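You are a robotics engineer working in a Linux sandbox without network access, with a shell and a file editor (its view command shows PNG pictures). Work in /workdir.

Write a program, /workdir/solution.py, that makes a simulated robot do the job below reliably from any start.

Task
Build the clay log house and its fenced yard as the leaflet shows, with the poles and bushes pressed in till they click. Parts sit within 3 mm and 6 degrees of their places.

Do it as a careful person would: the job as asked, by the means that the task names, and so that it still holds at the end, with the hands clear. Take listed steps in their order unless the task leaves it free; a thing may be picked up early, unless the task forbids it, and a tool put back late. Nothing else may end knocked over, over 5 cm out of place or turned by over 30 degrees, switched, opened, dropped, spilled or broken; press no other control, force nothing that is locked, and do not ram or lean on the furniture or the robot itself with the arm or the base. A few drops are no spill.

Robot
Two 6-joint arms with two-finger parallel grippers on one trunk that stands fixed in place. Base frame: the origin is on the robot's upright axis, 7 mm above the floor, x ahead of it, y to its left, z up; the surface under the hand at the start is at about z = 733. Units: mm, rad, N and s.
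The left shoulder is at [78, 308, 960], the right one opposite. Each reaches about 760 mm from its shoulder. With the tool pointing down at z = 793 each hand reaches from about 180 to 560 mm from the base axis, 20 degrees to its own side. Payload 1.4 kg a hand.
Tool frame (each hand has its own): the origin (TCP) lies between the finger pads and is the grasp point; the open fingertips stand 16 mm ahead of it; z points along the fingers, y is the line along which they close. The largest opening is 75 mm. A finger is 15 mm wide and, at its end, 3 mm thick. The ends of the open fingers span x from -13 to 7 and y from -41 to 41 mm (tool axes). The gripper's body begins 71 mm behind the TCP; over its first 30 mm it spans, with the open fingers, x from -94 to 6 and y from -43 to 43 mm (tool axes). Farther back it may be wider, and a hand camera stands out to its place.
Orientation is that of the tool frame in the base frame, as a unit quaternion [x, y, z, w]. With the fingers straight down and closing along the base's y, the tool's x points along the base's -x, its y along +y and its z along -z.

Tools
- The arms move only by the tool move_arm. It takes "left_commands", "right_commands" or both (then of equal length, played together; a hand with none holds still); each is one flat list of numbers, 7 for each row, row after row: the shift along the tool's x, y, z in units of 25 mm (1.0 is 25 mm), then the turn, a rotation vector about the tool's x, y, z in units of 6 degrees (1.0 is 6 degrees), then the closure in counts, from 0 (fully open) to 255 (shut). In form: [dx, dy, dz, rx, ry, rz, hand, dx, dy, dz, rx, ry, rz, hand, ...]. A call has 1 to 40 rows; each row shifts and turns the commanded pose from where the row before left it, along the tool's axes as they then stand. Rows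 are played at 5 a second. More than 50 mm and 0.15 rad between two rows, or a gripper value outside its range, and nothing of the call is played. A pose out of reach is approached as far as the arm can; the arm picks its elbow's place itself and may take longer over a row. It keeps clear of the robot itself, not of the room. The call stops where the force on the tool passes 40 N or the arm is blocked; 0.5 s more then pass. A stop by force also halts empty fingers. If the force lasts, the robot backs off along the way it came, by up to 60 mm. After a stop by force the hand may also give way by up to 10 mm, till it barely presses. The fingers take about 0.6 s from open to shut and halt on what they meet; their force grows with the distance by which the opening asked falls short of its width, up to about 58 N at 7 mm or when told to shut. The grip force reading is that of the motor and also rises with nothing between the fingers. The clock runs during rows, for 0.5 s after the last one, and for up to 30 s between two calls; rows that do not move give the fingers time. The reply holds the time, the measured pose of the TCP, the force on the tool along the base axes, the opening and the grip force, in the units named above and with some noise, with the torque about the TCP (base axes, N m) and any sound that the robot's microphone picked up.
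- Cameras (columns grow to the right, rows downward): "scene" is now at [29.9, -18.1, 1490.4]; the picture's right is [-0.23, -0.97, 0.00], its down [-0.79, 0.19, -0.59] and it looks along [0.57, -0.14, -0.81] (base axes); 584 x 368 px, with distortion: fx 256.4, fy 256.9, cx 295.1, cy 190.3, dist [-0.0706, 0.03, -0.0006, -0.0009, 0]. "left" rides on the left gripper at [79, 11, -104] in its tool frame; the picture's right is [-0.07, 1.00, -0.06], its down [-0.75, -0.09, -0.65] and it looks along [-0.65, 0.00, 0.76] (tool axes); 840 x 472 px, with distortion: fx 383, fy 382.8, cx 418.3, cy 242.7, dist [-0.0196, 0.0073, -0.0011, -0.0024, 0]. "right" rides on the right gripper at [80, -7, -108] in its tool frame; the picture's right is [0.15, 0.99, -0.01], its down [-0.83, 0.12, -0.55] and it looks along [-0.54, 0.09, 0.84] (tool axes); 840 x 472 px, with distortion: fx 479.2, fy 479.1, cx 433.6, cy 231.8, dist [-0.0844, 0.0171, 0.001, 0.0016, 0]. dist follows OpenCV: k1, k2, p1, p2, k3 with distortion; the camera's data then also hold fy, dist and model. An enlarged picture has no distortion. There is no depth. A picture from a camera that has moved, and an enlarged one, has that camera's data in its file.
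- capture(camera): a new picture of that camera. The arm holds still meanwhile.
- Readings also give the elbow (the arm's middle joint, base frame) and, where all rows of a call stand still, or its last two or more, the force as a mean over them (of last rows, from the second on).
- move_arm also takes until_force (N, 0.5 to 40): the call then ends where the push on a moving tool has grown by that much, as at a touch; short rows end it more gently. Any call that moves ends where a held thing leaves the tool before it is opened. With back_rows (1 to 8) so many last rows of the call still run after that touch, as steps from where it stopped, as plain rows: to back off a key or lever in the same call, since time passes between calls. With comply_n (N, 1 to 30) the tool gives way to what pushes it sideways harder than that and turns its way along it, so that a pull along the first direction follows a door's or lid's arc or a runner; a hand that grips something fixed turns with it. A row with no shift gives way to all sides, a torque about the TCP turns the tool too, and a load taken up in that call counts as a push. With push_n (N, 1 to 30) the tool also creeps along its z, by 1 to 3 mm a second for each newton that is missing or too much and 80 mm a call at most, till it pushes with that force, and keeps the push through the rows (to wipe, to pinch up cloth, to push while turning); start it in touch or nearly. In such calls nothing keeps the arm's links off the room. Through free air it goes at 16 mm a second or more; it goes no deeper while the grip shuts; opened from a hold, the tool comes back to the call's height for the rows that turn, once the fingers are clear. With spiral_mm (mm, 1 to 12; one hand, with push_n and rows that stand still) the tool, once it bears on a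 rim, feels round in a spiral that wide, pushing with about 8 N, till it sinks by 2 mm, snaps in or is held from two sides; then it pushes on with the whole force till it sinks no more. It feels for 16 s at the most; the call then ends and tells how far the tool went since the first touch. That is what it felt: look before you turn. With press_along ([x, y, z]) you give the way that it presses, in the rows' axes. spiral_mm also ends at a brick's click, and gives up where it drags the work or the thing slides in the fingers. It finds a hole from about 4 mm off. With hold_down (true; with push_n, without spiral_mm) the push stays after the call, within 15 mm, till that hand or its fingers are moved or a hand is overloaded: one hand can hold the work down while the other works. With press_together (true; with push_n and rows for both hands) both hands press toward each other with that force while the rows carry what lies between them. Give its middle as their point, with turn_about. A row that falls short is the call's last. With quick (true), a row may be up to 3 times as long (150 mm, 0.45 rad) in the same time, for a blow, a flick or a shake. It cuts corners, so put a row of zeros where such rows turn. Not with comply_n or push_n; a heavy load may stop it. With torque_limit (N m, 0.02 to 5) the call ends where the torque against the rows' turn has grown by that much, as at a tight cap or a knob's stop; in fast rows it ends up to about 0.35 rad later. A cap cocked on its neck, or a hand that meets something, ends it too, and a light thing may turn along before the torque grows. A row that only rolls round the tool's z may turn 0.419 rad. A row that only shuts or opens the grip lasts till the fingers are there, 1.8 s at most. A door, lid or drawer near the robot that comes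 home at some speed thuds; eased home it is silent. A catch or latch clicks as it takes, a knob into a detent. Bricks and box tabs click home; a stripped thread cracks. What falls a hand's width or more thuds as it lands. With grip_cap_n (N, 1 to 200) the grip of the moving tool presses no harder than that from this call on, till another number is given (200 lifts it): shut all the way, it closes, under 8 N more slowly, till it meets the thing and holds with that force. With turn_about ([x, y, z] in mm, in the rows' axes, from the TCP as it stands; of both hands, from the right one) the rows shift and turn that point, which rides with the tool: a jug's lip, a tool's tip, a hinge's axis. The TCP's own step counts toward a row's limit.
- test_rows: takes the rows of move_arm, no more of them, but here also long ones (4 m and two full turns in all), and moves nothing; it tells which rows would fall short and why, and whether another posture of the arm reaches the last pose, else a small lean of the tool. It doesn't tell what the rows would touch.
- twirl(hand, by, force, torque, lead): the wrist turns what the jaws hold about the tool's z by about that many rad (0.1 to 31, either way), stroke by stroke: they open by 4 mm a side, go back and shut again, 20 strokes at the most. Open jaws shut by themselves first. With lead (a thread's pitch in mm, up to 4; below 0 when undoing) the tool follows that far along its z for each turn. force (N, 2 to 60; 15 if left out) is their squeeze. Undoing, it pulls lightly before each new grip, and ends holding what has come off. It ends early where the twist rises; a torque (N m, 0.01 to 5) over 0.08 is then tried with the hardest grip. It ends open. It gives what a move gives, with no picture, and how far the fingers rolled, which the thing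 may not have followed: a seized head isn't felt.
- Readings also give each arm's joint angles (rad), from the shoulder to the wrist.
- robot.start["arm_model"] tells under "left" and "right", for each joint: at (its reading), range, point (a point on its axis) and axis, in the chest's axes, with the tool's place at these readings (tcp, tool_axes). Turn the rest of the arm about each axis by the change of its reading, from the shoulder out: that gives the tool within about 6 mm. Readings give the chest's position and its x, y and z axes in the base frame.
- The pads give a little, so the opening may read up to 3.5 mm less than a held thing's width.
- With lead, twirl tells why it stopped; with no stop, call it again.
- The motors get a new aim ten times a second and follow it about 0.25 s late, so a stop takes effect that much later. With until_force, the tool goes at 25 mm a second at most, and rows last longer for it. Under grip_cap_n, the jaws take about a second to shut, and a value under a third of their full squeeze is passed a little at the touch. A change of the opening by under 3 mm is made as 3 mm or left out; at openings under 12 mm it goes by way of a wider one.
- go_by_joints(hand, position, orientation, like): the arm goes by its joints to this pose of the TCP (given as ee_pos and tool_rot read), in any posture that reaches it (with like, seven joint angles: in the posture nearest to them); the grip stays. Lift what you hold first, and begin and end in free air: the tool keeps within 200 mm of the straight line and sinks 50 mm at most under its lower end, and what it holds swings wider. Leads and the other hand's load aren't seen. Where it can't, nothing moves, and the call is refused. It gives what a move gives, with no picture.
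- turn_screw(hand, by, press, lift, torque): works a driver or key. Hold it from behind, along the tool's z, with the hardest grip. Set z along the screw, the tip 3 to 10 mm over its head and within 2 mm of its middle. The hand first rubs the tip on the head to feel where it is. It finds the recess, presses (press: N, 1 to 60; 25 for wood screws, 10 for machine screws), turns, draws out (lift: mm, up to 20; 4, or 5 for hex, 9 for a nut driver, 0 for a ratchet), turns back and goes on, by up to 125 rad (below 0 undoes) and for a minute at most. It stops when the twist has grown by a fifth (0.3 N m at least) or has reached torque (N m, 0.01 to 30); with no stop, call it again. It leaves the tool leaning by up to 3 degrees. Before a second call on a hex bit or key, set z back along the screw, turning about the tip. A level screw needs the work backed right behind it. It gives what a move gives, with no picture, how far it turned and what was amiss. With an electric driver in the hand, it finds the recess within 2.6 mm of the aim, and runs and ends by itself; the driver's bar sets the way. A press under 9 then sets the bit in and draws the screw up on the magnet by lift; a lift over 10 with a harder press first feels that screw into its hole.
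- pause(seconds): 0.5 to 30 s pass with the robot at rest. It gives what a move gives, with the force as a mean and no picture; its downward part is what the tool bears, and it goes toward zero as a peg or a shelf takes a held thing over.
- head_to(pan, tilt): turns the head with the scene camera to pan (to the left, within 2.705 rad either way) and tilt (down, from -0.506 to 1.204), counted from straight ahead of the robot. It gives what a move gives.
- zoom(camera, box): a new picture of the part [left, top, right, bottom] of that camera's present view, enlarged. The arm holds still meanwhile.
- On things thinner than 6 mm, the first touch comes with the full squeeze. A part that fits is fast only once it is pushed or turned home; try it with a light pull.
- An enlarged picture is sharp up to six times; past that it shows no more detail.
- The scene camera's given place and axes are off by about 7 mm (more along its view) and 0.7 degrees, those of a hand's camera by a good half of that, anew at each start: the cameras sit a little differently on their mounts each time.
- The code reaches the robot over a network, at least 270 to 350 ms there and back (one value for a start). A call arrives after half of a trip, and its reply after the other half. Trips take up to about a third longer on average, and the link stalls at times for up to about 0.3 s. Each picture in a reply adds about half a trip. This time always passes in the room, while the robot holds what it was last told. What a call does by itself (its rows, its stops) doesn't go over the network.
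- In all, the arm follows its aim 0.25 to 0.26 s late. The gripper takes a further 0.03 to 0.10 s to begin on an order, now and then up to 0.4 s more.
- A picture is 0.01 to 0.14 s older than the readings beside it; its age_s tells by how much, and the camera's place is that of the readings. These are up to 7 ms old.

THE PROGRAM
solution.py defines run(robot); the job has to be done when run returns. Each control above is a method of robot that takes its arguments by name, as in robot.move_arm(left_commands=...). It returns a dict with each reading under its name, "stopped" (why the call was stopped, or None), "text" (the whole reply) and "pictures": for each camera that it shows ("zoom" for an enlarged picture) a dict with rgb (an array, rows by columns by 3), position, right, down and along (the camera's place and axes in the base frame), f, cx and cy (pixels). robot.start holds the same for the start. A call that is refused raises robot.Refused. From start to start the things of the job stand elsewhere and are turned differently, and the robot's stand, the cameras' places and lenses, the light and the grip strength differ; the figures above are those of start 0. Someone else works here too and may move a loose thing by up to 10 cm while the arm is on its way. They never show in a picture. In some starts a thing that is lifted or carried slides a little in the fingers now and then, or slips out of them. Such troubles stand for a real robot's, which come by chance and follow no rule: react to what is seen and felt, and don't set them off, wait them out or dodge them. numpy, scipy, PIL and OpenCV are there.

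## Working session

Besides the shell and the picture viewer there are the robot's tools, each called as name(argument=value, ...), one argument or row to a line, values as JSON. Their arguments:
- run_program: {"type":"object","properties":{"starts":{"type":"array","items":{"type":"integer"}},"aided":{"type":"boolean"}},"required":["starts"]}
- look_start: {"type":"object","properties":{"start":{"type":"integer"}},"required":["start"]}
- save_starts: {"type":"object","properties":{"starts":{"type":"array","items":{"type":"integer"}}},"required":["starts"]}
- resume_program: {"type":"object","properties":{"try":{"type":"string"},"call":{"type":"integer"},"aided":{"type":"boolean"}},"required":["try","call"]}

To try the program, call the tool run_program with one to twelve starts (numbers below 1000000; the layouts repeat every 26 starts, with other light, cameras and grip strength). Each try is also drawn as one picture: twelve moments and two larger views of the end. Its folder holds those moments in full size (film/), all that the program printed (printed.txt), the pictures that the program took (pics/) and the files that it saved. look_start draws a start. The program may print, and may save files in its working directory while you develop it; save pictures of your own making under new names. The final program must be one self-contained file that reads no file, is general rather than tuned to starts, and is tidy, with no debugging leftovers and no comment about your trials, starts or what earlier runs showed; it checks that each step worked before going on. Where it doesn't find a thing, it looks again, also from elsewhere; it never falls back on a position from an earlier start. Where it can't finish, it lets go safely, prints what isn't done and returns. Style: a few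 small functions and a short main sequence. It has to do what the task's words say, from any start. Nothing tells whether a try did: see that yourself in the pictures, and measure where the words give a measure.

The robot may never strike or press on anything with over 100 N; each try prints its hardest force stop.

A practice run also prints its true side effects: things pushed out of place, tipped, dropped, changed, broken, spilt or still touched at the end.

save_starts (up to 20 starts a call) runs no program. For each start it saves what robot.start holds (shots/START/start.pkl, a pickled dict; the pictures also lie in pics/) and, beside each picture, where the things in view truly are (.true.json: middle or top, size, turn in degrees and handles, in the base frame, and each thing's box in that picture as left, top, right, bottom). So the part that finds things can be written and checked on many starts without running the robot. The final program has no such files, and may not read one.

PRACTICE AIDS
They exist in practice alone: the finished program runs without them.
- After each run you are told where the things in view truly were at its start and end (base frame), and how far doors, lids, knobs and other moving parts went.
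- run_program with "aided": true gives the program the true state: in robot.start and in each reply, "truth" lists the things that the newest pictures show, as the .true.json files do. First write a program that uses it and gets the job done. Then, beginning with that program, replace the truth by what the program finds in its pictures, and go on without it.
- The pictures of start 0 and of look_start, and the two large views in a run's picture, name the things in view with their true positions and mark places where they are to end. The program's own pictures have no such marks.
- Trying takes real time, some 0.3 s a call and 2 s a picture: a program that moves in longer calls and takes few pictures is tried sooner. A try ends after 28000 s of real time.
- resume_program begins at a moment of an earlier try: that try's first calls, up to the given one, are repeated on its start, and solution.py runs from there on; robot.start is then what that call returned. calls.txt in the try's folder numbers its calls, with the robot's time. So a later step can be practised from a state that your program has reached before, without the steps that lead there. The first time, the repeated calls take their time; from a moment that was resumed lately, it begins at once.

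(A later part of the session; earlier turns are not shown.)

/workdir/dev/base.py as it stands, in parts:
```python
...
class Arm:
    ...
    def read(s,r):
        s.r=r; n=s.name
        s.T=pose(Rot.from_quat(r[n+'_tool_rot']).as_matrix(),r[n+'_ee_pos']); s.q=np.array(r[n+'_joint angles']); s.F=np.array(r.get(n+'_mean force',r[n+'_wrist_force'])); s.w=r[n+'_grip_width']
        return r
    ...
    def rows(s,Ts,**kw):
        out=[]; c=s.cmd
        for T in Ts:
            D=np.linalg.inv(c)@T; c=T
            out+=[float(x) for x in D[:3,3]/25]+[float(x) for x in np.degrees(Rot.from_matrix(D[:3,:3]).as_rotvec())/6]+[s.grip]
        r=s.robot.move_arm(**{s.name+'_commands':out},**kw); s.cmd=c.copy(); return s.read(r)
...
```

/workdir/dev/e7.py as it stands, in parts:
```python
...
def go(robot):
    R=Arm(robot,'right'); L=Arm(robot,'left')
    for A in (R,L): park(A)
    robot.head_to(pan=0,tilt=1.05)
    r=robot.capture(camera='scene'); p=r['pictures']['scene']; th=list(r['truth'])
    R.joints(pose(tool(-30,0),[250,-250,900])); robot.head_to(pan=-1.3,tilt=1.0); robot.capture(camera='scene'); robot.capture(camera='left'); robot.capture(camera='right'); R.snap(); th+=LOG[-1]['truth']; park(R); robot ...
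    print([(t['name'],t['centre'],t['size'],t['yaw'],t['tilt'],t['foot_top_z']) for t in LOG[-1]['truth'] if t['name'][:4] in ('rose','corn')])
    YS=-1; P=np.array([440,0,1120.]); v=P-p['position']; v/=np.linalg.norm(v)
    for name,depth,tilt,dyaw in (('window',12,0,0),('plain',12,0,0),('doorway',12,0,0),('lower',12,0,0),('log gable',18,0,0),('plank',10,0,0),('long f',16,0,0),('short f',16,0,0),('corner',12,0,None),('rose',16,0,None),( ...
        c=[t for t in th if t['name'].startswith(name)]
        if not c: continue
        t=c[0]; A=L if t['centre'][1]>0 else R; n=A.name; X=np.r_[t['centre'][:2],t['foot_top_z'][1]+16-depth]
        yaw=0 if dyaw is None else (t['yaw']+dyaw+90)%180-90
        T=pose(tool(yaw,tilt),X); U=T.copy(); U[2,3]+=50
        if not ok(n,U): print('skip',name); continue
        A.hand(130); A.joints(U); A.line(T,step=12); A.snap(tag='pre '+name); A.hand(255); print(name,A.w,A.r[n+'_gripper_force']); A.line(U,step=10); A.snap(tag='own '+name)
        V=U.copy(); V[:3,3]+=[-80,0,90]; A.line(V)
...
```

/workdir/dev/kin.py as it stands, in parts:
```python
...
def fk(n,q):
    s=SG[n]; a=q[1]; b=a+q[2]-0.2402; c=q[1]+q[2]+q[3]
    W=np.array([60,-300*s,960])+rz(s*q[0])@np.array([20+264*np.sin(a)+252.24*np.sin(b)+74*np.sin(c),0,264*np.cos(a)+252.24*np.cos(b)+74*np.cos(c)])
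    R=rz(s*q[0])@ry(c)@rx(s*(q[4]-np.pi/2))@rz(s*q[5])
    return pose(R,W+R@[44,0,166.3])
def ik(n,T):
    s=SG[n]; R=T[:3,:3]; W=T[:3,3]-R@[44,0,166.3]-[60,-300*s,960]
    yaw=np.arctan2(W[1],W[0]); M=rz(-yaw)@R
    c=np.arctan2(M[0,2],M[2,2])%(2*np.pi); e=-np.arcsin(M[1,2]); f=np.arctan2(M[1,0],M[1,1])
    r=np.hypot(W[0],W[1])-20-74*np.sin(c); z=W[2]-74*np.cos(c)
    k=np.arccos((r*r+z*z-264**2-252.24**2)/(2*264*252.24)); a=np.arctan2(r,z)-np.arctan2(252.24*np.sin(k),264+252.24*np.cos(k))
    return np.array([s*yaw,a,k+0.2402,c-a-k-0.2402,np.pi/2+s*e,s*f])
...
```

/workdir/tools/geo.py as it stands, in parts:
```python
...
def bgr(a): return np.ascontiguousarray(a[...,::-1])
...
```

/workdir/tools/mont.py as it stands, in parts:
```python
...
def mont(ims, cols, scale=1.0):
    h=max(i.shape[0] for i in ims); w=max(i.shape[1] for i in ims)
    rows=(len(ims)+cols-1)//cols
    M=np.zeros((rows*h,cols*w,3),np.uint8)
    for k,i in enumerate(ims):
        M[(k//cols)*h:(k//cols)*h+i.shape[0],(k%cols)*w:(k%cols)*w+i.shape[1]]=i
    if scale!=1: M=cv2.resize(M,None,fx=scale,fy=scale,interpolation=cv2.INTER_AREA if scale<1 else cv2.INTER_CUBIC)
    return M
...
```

```bash
cd /workdir && cat dev/reg0.py dev/cal0.py tools/geo.py tools/mont.py tools/truth.py; cat runs/017_start1/printed.txt | tail -30
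```

```text
import sys; sys.path.insert(0,'/workdir/tools')
from geo import *
exec(open('/workdir/dev/base.py').read()); _p=proj; exec(open('/workdir/dev/kin.py').read()); proj=_p
from scipy.optimize import least_squares
HOLES=np.array([[s*x,y,0] for s in (-1,1) for x,y in ((62,-86),(24,-86),(82,-48),(42,-48),(82,24),(82,84))],float)
def camT(p):
    u,_,v=np.linalg.svd(np.c_[p['right'],p['down'],p['along']]); return pose(u@v,p['position'])
def Kof(p): return np.array([[p['f'],0,p['cx']],[0,p['f'],p['cy']],[0,0,1.]])
S=0.4
def warp(p,C,half):   # C: lawn->camera
    H=Kof(p)@C[:3][:,[0,1,3]]@np.array([[S,0,-half],[0,S,-half],[0,0,1]]); n=int(2*half/S)+1
    return cv2.warpPerspective(p['rgb'],H,(n,n),flags=cv2.INTER_LINEAR|cv2.WARP_INVERSE_MAP),H
def tex(im):
    f=im.astype(np.float32); g=np.log(f[...,0]+f[...,1]+20)
    m=((f[...,1]>0.85*f[...,0])&(f[...,1]>1.5*f[...,2])).astype(np.float32)
    t=cv2.GaussianBlur(g,(0,0),0.8)-cv2.GaussianBlur(g,(0,0),3)
    return np.clip(t,-.15,.15)
def pnp(p,X,uv,C):
    ok_,r,t=cv2.solvePnP(X,uv,Kof(p),None,cv2.Rodrigues(C[:3,:3])[0],C[:3,3].copy().reshape(3,1),True)
    return pose(cv2.Rodrigues(r)[0],t.ravel())
def pr(p,C,X):
    Y=(X@C[:3,:3].T+C[:3,3])@Kof(p).T; return Y[:,:2]/Y[:,2:]
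def lawnmap(p,T):
    C=np.linalg.inv(camT(p))@T
    tm=np.ones((29,29),np.float32); cv2.circle(tm,(14*16,14*16),int(8.4*16),0,-1,cv2.LINE_AA,4); tm=cv2.GaussianBlur(tm,(0,0),1)
    for rad in (45,6,3):
        im,H=warp(p,C,120); g=im[...,1].astype(np.float32); g=np.clip(g/cv2.medianBlur(im[...,1],51).clip(1),.45,.9).astype(np.float32); sc=cv2.matchTemplate(g,tm,cv2.TM_CCOEFF_NORMED); uv=[]
        for h in HOLES:
            c=np.round((h[:2]+120)/S-14).astype(int); w=sc[c[1]-rad:c[1]+rad+1,c[0]-rad:c[0]+rad+1]; uv.append(peak(w)+c-rad+14)
        uv=cv2.perspectiveTransform(np.array([uv],float),H)[0]; C=pnp(p,HOLES,uv,C)
    print('holes res',np.abs(pr(p,C,HOLES)-uv).max())
    return tex(warp(p,C,100)[0]),C
def peak(w):
    j,i=np.unravel_index(w[1:-1,1:-1].argmax(),(w.shape[0]-2,w.shape[1]-2)); j+=1;i+=1
    f=lambda a,b,c:np.clip((a-c)/(2*min(a-2*b+c,-1e-6)),-1,1)
    return np.array([i+f(*w[j,i-1:i+2]),j+f(*w[j-1:j+2,i])])
def register(p,C,ref):
    for rad,tol in ((120,12),(12,2),(4,1)):
        im,H=warp(p,C,150); t=tex(im); X=[];U=[]; h=16
        for j in range(22,480,24):
            for i in range(34,470,24):
                a=ref[j-h:j+h+1,i-h:i+h+1]
                if a.std()<.015: continue
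                w=cv2.matchTemplate(t[j+125-h-rad:j+125+h+rad+1,i+125-h-rad:i+125+h+rad+1],a,cv2.TM_CCOEFF_NORMED)
                if w.max()>0.55: X.append([i*S-100,j*S-100,0]); U.append(peak(w)+[i+125-rad,j+125-rad])
        if len(X)<8: return None,0,0
        X=np.array(X); uv=cv2.perspectiveTransform(np.array([U]),H)[0]
        _,k=cv2.findHomography(X[:,:2]/S,np.array(U),cv2.RANSAC,min(tol,4),maxIters=5000); k=k.ravel()>0
        if k.sum()<8: return None,0,0
        C=pnp(p,X[k],uv[k],C)
    return C,k.sum(),np.sqrt(np.mean((pr(p,C,X[k])-uv[k])**2))
if __name__=="__main__":
  out={}
  for s,c,yaw in ((9,[496,-29,778],-110),(17,[519,15,769],-84),(19,[507,18,772],-81)):
    P=loadpics(f'runs/012_start{s}'); T=pose(rot('z',yaw),np.array(c)-[0,0,39-18]); ref,C=lawnmap(P[4],T)
    print('scene err',(camT(P[4])@C)[:3,3]-T[:3,3],np.degrees(Rot.from_matrix((camT(P[4])@C@np.linalg.inv(T))[:3,:3]).as_rotvec()))
    class rb: start=pickle.load(open(f'shots/{s}/start.pkl','rb'))
    for k,p in enumerate(P[7:]):
        n='right' if k<38 else 'left'; M=mount(rb,n); Tt=camT(p)@np.linalg.inv(M); q=ik(n,Tt)
        t0=time.time(); C,m,e=register(p,np.linalg.inv(camT(p))@T,ref)
        if C is None: print(s,k,'fail'); continue
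        Tr=T@np.linalg.inv(C)@np.linalg.inv(M); D=np.linalg.inv(Tt)@Tr
        out.setdefault((s,n),[]).append((q,C,M,T,m))
        if s==9 and (k<8 or 26<=k<38): print(k,q,m,round(e,2),Tr[:3,3]-Tt[:3,3],np.degrees(Rot.from_matrix(D[:3,:3]).as_rotvec()),np.degrees(ik(n,Tr)-q),round(time.time()-t0,2))
  pickle.dump(out,open('dev/cal.pkl','wb'))
from reg0 import *
D=pickle.load(open('/workdir/dev/cal.pkl','rb'))
def tw(v): return pose(Rot.from_rotvec(v[3:]).as_matrix(),v[:3])
def pot(n,q):
    a=q[1]; b=a+q[2]-0.2402; c=q[1]+q[2]+q[3]; T=fk(n,q)
    z1=264*np.cos(a); z2=z1+252*np.cos(b); z3=z2+74*np.cos(c)
    return 9.81e-3*(1.47*z1/2+0.98*(z1+z2)/2+0.47*(z2+z3)/2+0.4*z3+0.75*((T@[-38,0,-95,1])[2]-960))
def grav(n,q): return np.array([(pot(n,q+np.eye(6)[i]*1e-5)-pot(n,q))/1e-5 for i in range(6)])
for key,L in D.items():
  n=key[1]; L=L[:26]; G=np.array([grav(n,l[0]) for l in L])
  for mode in (0,1,2):
    def res(x,pri=True):
        out=[]
        for (q,C,M,T,m),g in zip(L,G):
            dq=np.radians(x[:6]-(mode>=1)*x[16:22]*g-(mode>=2)*x[22:28]*np.tanh(g/0.03))
            E=np.linalg.inv(fk(n,q+dq))@(T@tw(np.r_[x[12:15],0,0,np.radians(x[15])]))@np.linalg.inv(M@tw(np.r_[x[6:9],np.radians(x[9:12])])@C)
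            out.append(np.r_[E[:3,3]/0.5,np.degrees(Rot.from_matrix(E[:3,:3]).as_rotvec())/0.1])
        if not pri: return np.array(out)*[.5,.5,.5,.1,.1,.1]
        return np.r_[np.ravel(out),x[:6]/3,x[6:9]/4,x[9:12]/.4,x[12:16]/.4,x[16:]/1]
    s=least_squares(res,np.zeros(28)); x=s.x
    print(key,mode,'rms',res(x,False).std(0),'off',x[:6],'mnt',x[6:12],'c',x[17:22],'b',x[23:])
import numpy as np, cv2, pickle, sys, glob
sys.path.insert(0,'/workdir/tools')
from mont import mont
np.set_printoptions(precision=2, suppress=True, linewidth=200)
def proj(p,X):
    d=np.asarray(X,float)-p['position']; z=d@p['along']
    return np.stack([p['cx']+p['f']*(d@p['right'])/z,p['cy']+p['f']*(d@p['down'])/z],-1)
def ortho(pics,z,x0,x1,y0,y1,s=1):
    X,Y=np.meshgrid(np.arange(x1,x0,-s),np.arange(y1,y0,-s),indexing='ij'); P=np.stack([X,Y,X*0+z],-1)
    out=np.zeros(X.shape+(3,),np.uint8); best=np.zeros(X.shape)
    for p in pics:
        uv=proj(p,P).astype(np.float32); h,w=p['rgb'].shape[:2]
        m=np.minimum(np.minimum(uv[...,0],w-1-uv[...,0]),np.minimum(uv[...,1],h-1-uv[...,1]))
        im=cv2.remap(p['rgb'],uv[...,0],uv[...,1],cv2.INTER_LINEAR); k=m>best; out[k]=im[k]; best[k]=m[k]
    return out
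def bgr(a): return np.ascontiguousarray(a[...,::-1])
import json, os
def loadpics(d):
    out=[]
    for f in sorted(glob.glob(d+'/pics/*.png'),key=lambda f:(int(os.path.basename(f).split('_')[0]),f)):
        p={k:(np.array(v) if isinstance(v,list) else v) for k,v in json.load(open(f[:-3]+'json')).items()}; p['rgb']=bgr(cv2.imread(f)); p['file']=os.path.basename(f); out.append(p)
    return out
def plane(p,T,hx,hy,s):
    X,Y=np.meshgrid(np.arange(-hx,hx+s/2,s),np.arange(-hy,hy+s/2,s)); P=np.stack([X,Y,X*0],-1)@T[:3,:3].T+T[:3,3]
    uv=proj(p,P).astype(np.float32); return cv2.remap(p['rgb'],uv[...,0],uv[...,1],cv2.INTER_CUBIC)
import sys, cv2, numpy as np
def mont(ims, cols, scale=1.0):
    h=max(i.shape[0] for i in ims); w=max(i.shape[1] for i in ims)
    rows=(len(ims)+cols-1)//cols
    M=np.zeros((rows*h,cols*w,3),np.uint8)
    for k,i in enumerate(ims):
        M[(k//cols)*h:(k//cols)*h+i.shape[0],(k%cols)*w:(k%cols)*w+i.shape[1]]=i
    if scale!=1: M=cv2.resize(M,None,fx=scale,fy=scale,interpolation=cv2.INTER_AREA if scale<1 else cv2.INTER_CUBIC)
    return M
if __name__=="__main__":
    out,cols,scale=sys.argv[1],int(sys.argv[2]),float(sys.argv[3])
    cv2.imwrite(out,mont([cv2.imread(f) for f in sys.argv[4:]],cols,scale))
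import json,sys
def things(s):
    seen={}
    for c in ('scene','left','right'):
        d=json.load(open(f'/workdir/shots/{s}/pics/000_{c}.true.json'))
        for t in d['things']:
            seen[(t['name'],tuple(t['centre']))]=t
    return list(seen.values())
if __name__=="__main__":
  for s in sys.argv[1:]:
    print(s,'; '.join(f"{t['name'].replace(' wall','').replace('log house ','').replace('log ','')} {[int(x) for x in t['centre']]} {t['yaw']:.0f}"+(f" T{t['tilt']}" if t['tilt'] else '') for t in things(s) if t['name'] not in ('long fence',) ).replace(', ',','))
[('corner pole', [414.0, -211.0, 784.0], [12.0, 12.0, 67.0], 115.0, 0, [751.0, 818.0]), ('corner pole', [419.0, -266.0, 784.0], [12.0, 12.0, 67.0], -177.0, 0, [751.0, 818.0]), ('rose bush', [241.0, -333.0, 755.0], [23.0, 23.0, 29.0], 179.0, 51, [737.0, 774.0]), ('rose bush', [328.0, -172.0, 755.0], [23.0, 23.0, 29.0], 89.0, 51, [737.0, 774.0])]
window 9.7 50.7
plain 9.7 50.7
doorway 10.0 50.9
Traceback (most recent call last):
  File "solution.py", line 84, in run
    try: go(robot)
         ~~^^^^^^^
  File "solution.py", line 104, in go
    A.joints(pose(np.c_[np.cross(y,z),y,z],P)); szoom(robot,p,P+z*30,'show '+name,5.5); LOG[-1]['T']=A.T
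    ~~~~~~~~^^^^^^^^^^^^^^^^^^^^^^^^^^^^^^^^^^
  File "solution.py", line 20, in joints
    r=s.robot.go_by_joints(hand=s.name,position=[float(x) for x in T[:3,3]],orientation=[float(x) for x in Rot.from_matrix(T[:3,:3]).as_quat()]); s.cmd=T.copy(); return s.read(r)
Refused: it found no way there; nothing moved
```

```bash
cd /workdir && python3 -c "
import sys; sys.path.insert(0,'tools')
from geo import *
D=pickle.load(open('runs/017_start1/log.pkl','rb'))['log']
print([d['tag'] for d in D])
ims=[cv2.resize(bgr(d['pic']['rgb']),(640,380)) for d in D if d['tag']]
cv2.imwrite('v/a.png',mont(ims[:8],2,1))
"; ls start0/pics; ls runs/017_start1
```

```text
['', 'pre window', 'own window', 'show window', 'edge window', 'pre plain', 'own plain', 'show plain', 'edge plain', 'pre doorway', 'own doorway']
000_left.json
000_left.png
000_right.json
000_right.png
000_scene.json
000_scene.png
calls.txt
film
film.png
log.pkl
pics
printed.txt
solution.py
```

View /workdir/v/a.png

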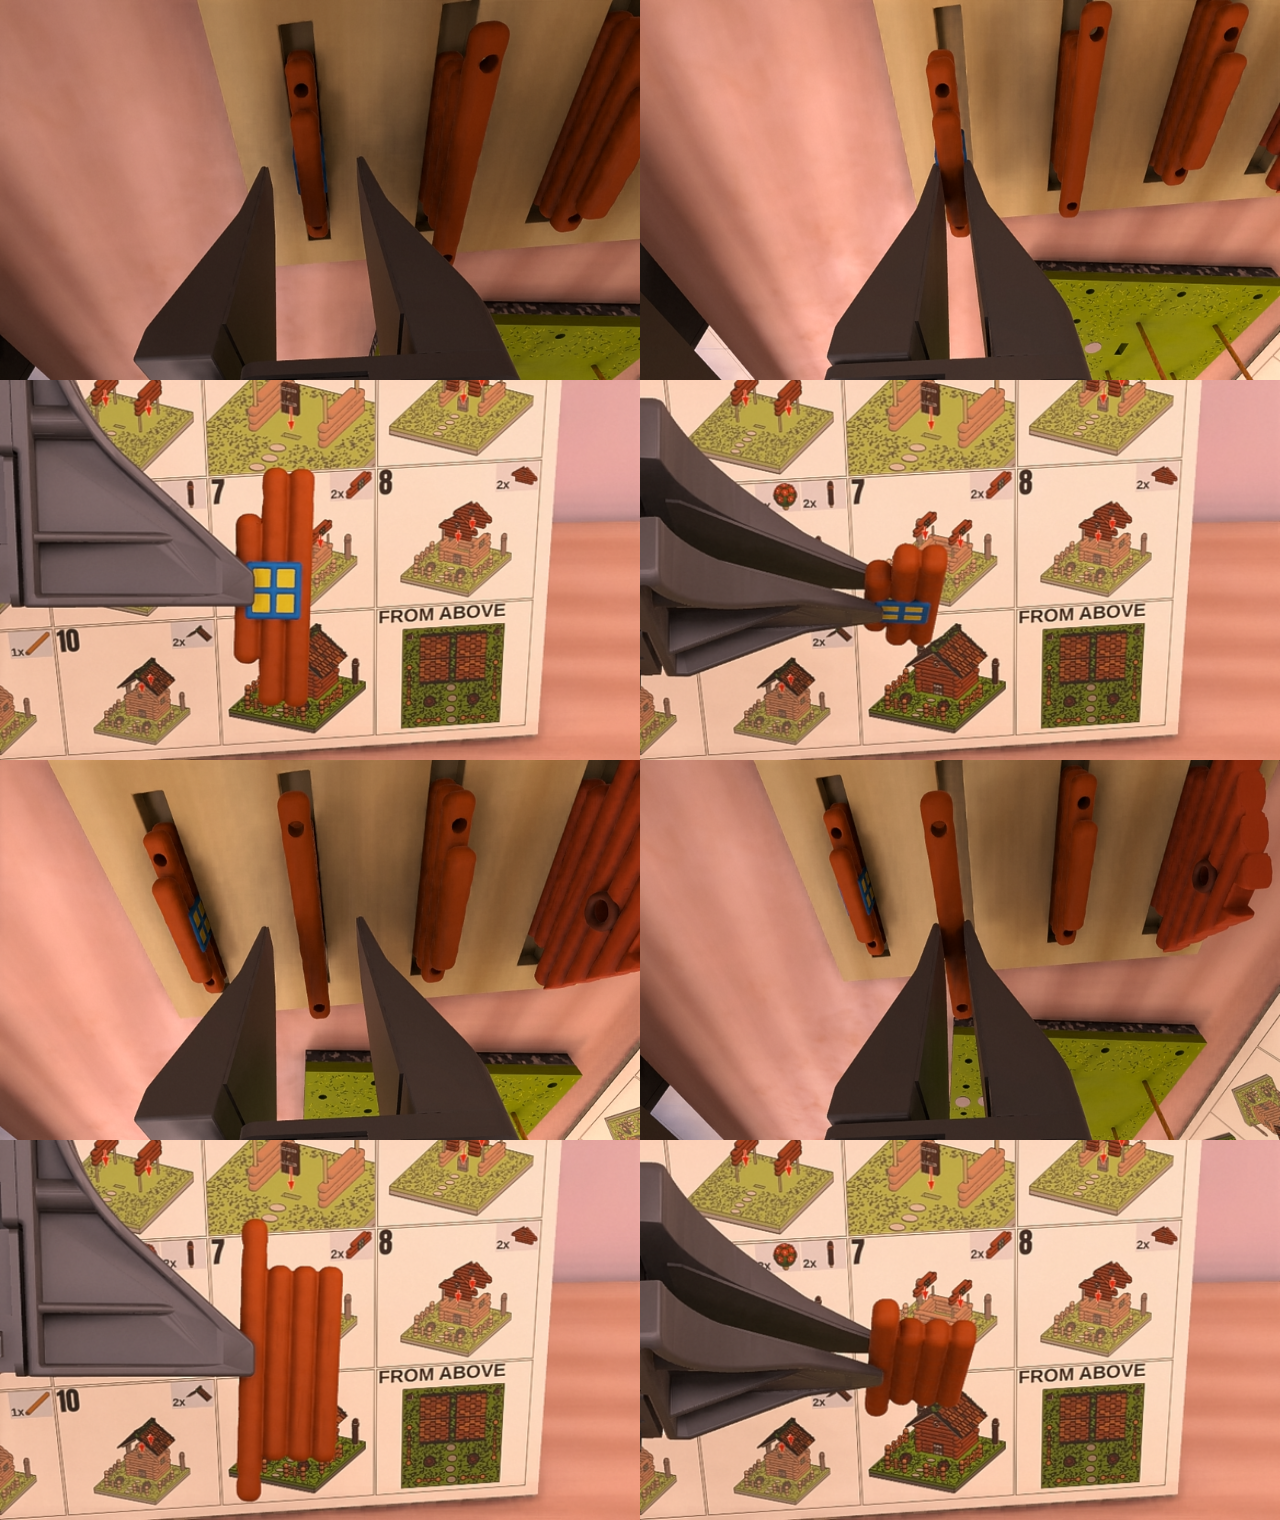

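View /workdir/start0/pics/000_scene.png

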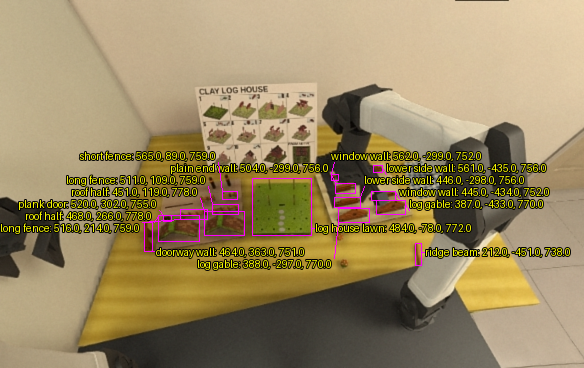

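```bash
cd /workdir && cat >> dev/kin.py <<'EOF'
def sweep(A,T):
    a,b=ik(A.name,A.cmd),ik(A.name,T); n=int(np.ceil(np.abs(b-a).sum()/0.12))+1
    while True:
        Ts=[fk(A.name,a+(b-a)*k/n) for k in range(1,n+1)]
        if max(np.linalg.norm(x[:3,3]-y[:3,3]) for x,y in zip(Ts,[A.cmd]+Ts))<45: break
        n+=2
    for i in range(0,n,40): A.rows(Ts[i:i+40])
_j=Arm.joints
def _joints(A,T):
    try: return _j(A,T)
    except A.robot.Refused as e: print('refused',e); sweep(A,T)
Arm.joints=_joints
EOF
python3 - <<'EOF'
s=open('/workdir/dev/e7.py').read()
s=s.replace("(('window',12,0,0),('plain',12,0,0),('doorway',12,0,0),('lower',12,0,0),('log gable',18,0,0),('plank',10,0,0),('long f',16,0,0),('short f',16,0,0),('corner',12,0,None),('rose',16,0,None),('roof',10,20,90))","(('doorway',15,0,0),('lower',15,0,0),('log gable',22,0,0),('plank',12,0,0),('long f',20,0,0),('short f',20,0,0),('corner',14,0,None),('rose',24,0,None),('roof',12,0,90))")
open('/workdir/dev/e7.py','w').write(s)
EOF
cat dev/base.py dev/kin.py dev/e7.py > solution.py; python3 tools/truth.py 1
```

```text
1 lawn [525,14,784] -92; lower side [490,249,768] -84; lower side [477,384,768] -84; doorway [420,370,768] 95; plain end [433,243,768] 96; window [375,237,763] -84; window [361,372,763] 96; gable [535,390,782] 96; gable [548,254,782] 96; plank door [540,-409,767] 95; ridge beam [460,-409,763] -118 T15; roof half [575,-225,790] 86; roof half [635,-370,783] 157 T6; short fence [467,-204,770] 95
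```

run_program(
  starts=[1],
  aided=true,
)

```text
start 1: the program ran to its end; ended at 336 s after 180 calls; force stops 0; side effects: none; picture: runs/018_start1/film.png
truly, at the start (base frame, mm): log house lawn middle [525.0, 14.0, 784.0], turned -92.0 degrees; lower side wall middle [490.0, 249.0, 768.0], turned -84.0 degrees; lower side wall middle [477.0, 384.0, 768.0], turned -84.0 degrees; doorway wall middle [420.0, 370.0, 768.0], turned 95.0 degrees; plain end wall middle [433.0, 243.0, 768.0], turned 96.0 degrees; window wall middle [375.0, 237.0, 763.0], turned -84.0 degrees; window wall middle [361.0, 372.0, 763.0], turned 96.0 degrees; log gable middle [535.0, 390.0, 782.0], turned 96.0 degrees; log gable middle [548.0, 254.0, 782.0], turned 96.0 degrees; plank door middle [540.0, -409.0, 767.0], turned 95.0 degrees; ridge beam middle [460.0, -409.0, 763.0], turned -118.0 degrees; roof half middle [575.0, -225.0, 790.0], turned 86.0 degrees; roof half middle [635.0, -370.0, 783.0], turned 157.0 degrees; long fence middle [523.0, -217.0, 770.0], turned 95.0 degrees; long fence middle [532.0, -321.0, 770.0], turned 95.0 degrees; short fence middle [467.0, -204.0, 770.0], turned 95.0 degrees
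truly, at the end (base frame, mm): log house lawn middle [525.0, 14.0, 784.0], turned -92.0 degrees; lower side wall middle [491.0, 246.0, 768.0], turned -84.0 degrees; lower side wall middle [473.0, 384.0, 769.0], turned -84.0 degrees; doorway wall middle [408.0, 371.0, 763.0], turned 96.0 degrees; plain end wall middle [433.0, 243.0, 768.0], turned 96.0 degrees; window wall middle [375.0, 237.0, 763.0], turned -84.0 degrees; window wall middle [361.0, 372.0, 763.0], turned 96.0 degrees; log gable middle [511.0, 384.0, 767.0], turned 96.0 degrees; log gable middle [548.0, 254.0, 782.0], turned 96.0 degrees; plank door middle [542.0, -408.0, 767.0], turned 97.0 degrees; ridge beam middle [460.0, -409.0, 763.0], turned -119.0 degrees; roof half middle [580.0, -222.0, 790.0], turned 87.0 degrees; roof half middle [635.0, -369.0, 783.0], turned 156.0 degrees; long fence middle [518.0, -215.0, 774.0], turned 98.0 degrees; long fence middle [532.0, -320.0, 770.0], turned 97.0 degrees; short fence middle [465.0, -200.0, 778.0], turned 96.0 degrees
[('corner pole', [414.0, -211.0, 784.0], [12.0, 12.0, 67.0], 115.0, 0, [751.0, 818.0]), ('corner pole', [419.0, -266.0, 784.0], [12.0, 12.0, 67.0], -177.0, 0, [751.0, 818.0]), ('rose bush', [241.0, -333.0, 755.0], [23.0, 23.0, 29.0], 179.0, 51, [737.0, 774.0]), ('rose bush', [328.0, -172.0, 755.0], [23.0, 23.0, 29.0], 89.0, 51, [737.0, 774.0])]
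doorway 10.0 50.6
refused it found no way there; nothing moved
refused it found no way there; nothing moved
refused it found no way there; nothing moved
lower 10.0 50.6
refused it found no way there; nothing moved
refused it found no way there; nothing moved
refused it found no way there; nothing moved
log gable 10.0 51.4
refused it found no way there; nothing moved
refused it found no way there; nothing moved
refused it found no way there; nothing moved
plank 5.1 50.7
refused it found no way there; nothing moved
long f 3.0 51.2
refused it found no way there; nothing moved
short f 5.7 50.7
refused it found no way there; nothing moved
corner 11.1 50.8
rose 21.9 50.0
refused it found no way there; nothing moved
skip roof
```

```bash
cd /workdir && python3 -c "
import sys; sys.path.insert(0,'tools')
from geo import *
D=pickle.load(open('runs/018_start1/log.pkl','rb'))['log']
print([d['tag'] for d in D])
ims=[bgr(d['pic']['rgb'])[:,110:474] for d in D if d['cam']=='scene']
cv2.imwrite('v/a.png',mont(ims,5,1))
"
```

```text
['', 'pre doorway', 'own doorway', 'show doorway', 'edge doorway', 'under doorway', 'pre lower', 'own lower', 'show lower', 'edge lower', 'under lower', 'pre log gable', 'own log gable', 'show log gable', 'edge log gable', 'under log gable', 'pre plank', 'own plank', 'show plank', 'edge plank', 'edge2 plank', 'pre long f', 'own long f', 'show long f', 'edge long f', 'pre short f', 'own short f', 'show short f', 'edge short f', 'pre corner', 'own corner', 'show corner', 'edge corner', 'pre rose', 'own rose', 'show rose', 'edge rose']
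```

View /workdir/v/a.png

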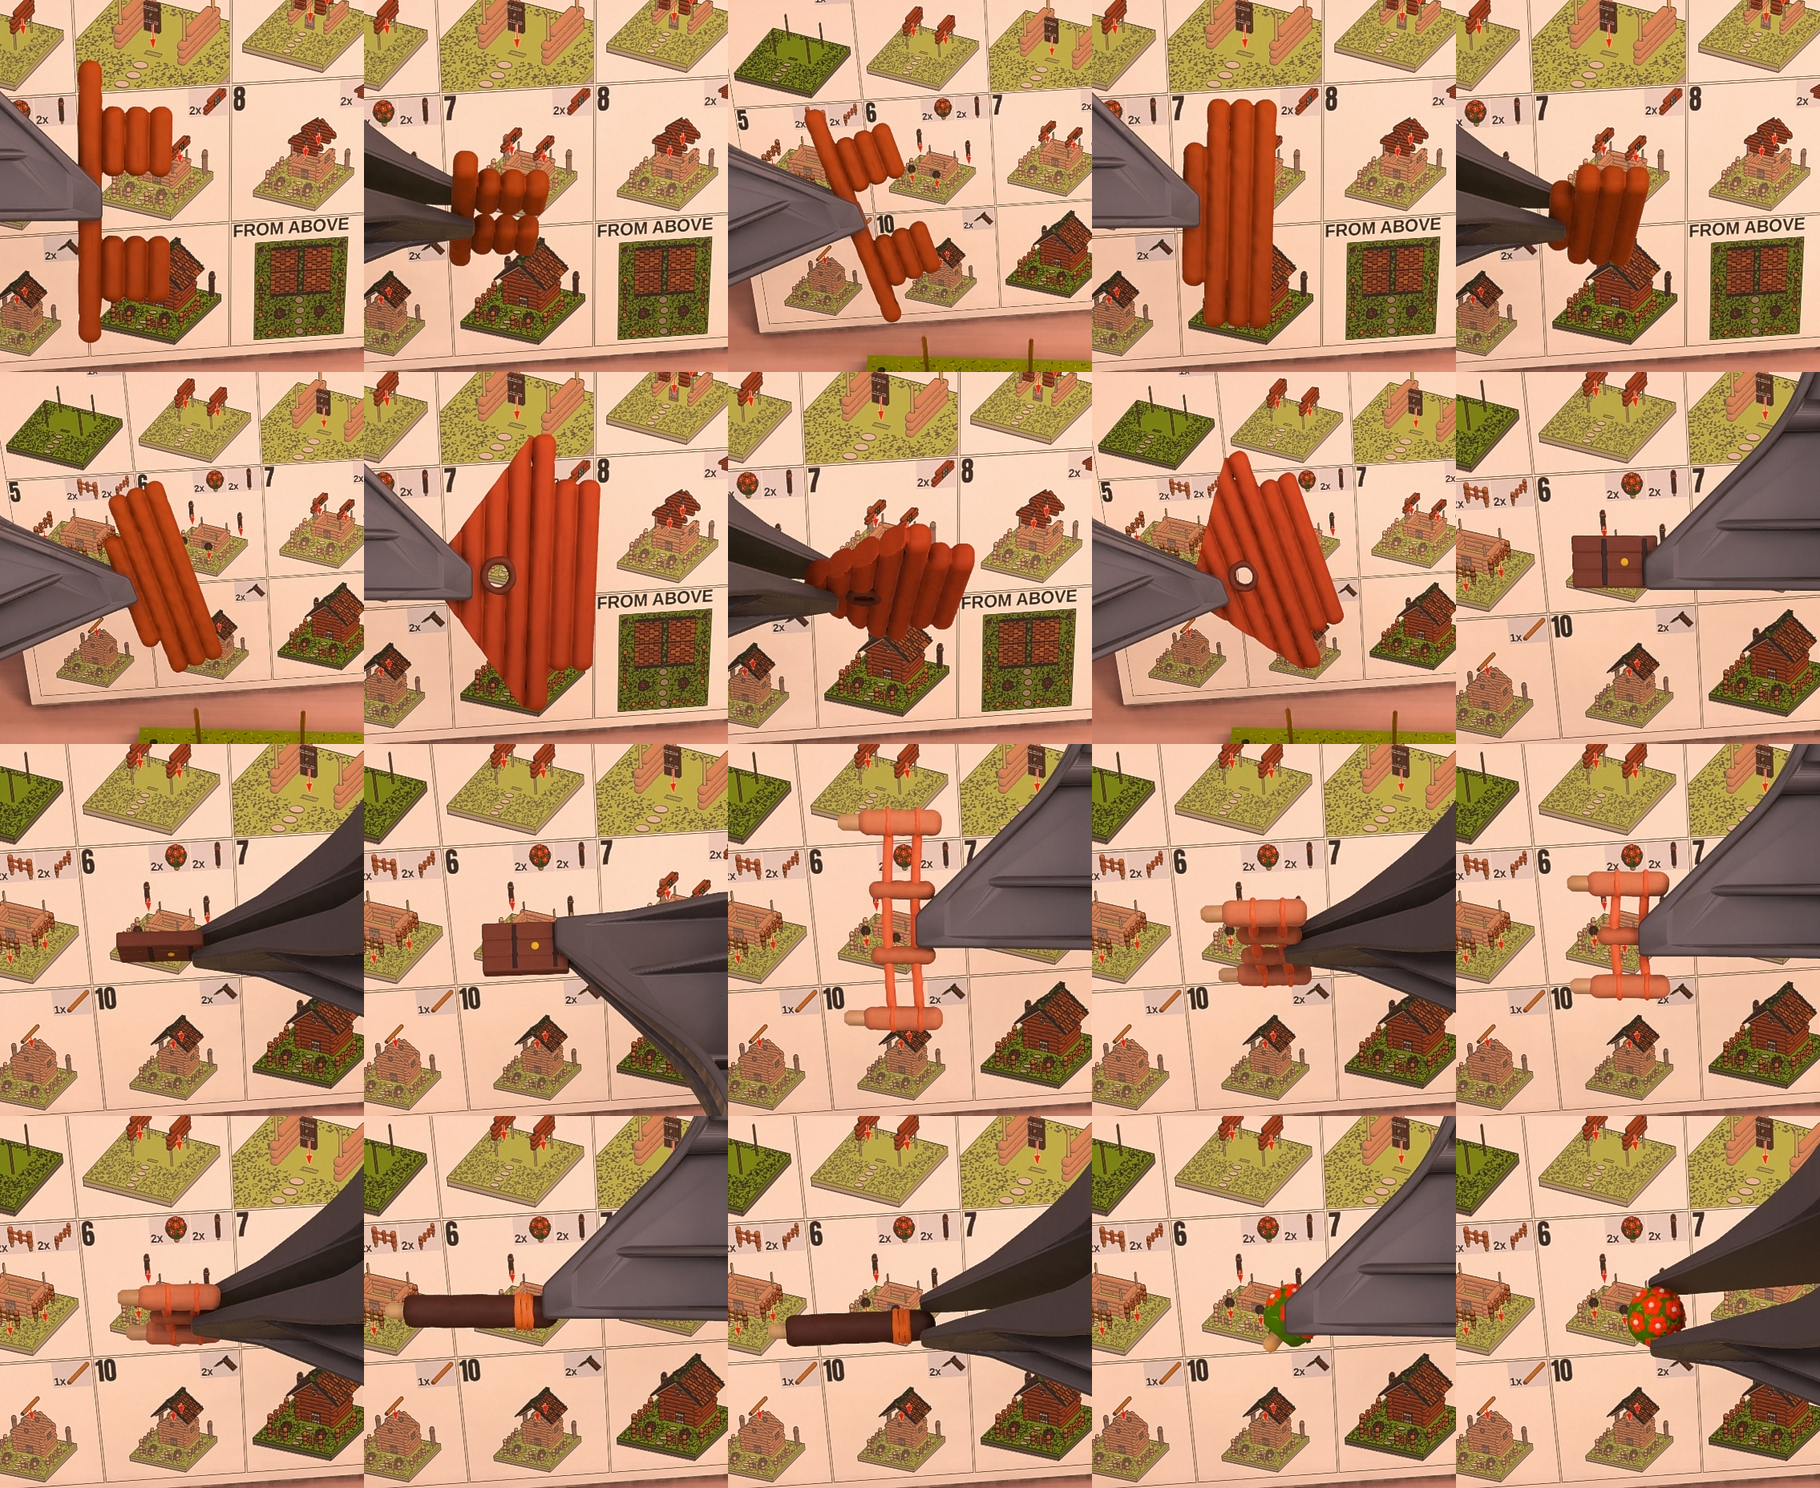

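```bash
cd /workdir && python3 -c "
import sys; sys.path.insert(0,'tools')
from geo import *
D={d['tag']:d for d in pickle.load(open('runs/018_start1/log.pkl','rb'))['log']+pickle.load(open('runs/017_start1/log.pkl','rb'))['log']}
ims=[]
for t,x in (('show doorway',180),('show lower',190),('show log gable',190),('show window',200)):
    ims.append(cv2.resize(bgr(D[t]['pic']['rgb'])[50:350,x:x+165],None,fx=3,fy=3,interpolation=cv2.INTER_CUBIC))
cv2.imwrite('v/a.png',mont(ims,4,1))
ims=[]
for t,x,y in (('show long f',210,50),('show short f',210,80),('show corner',120,80),('show rose',250,80)):
    ims.append(cv2.resize(bgr(D[t]['pic']['rgb'])[y:y+250,x:x+(200 if 'corn' in t else 120 if 'ro' not in t else 90)],None,fx=3.6,fy=3.6,interpolation=cv2.INTER_CUBIC))
cv2.imwrite('v/b.png',np.hstack(ims))
"
```

```text
(no output)
```

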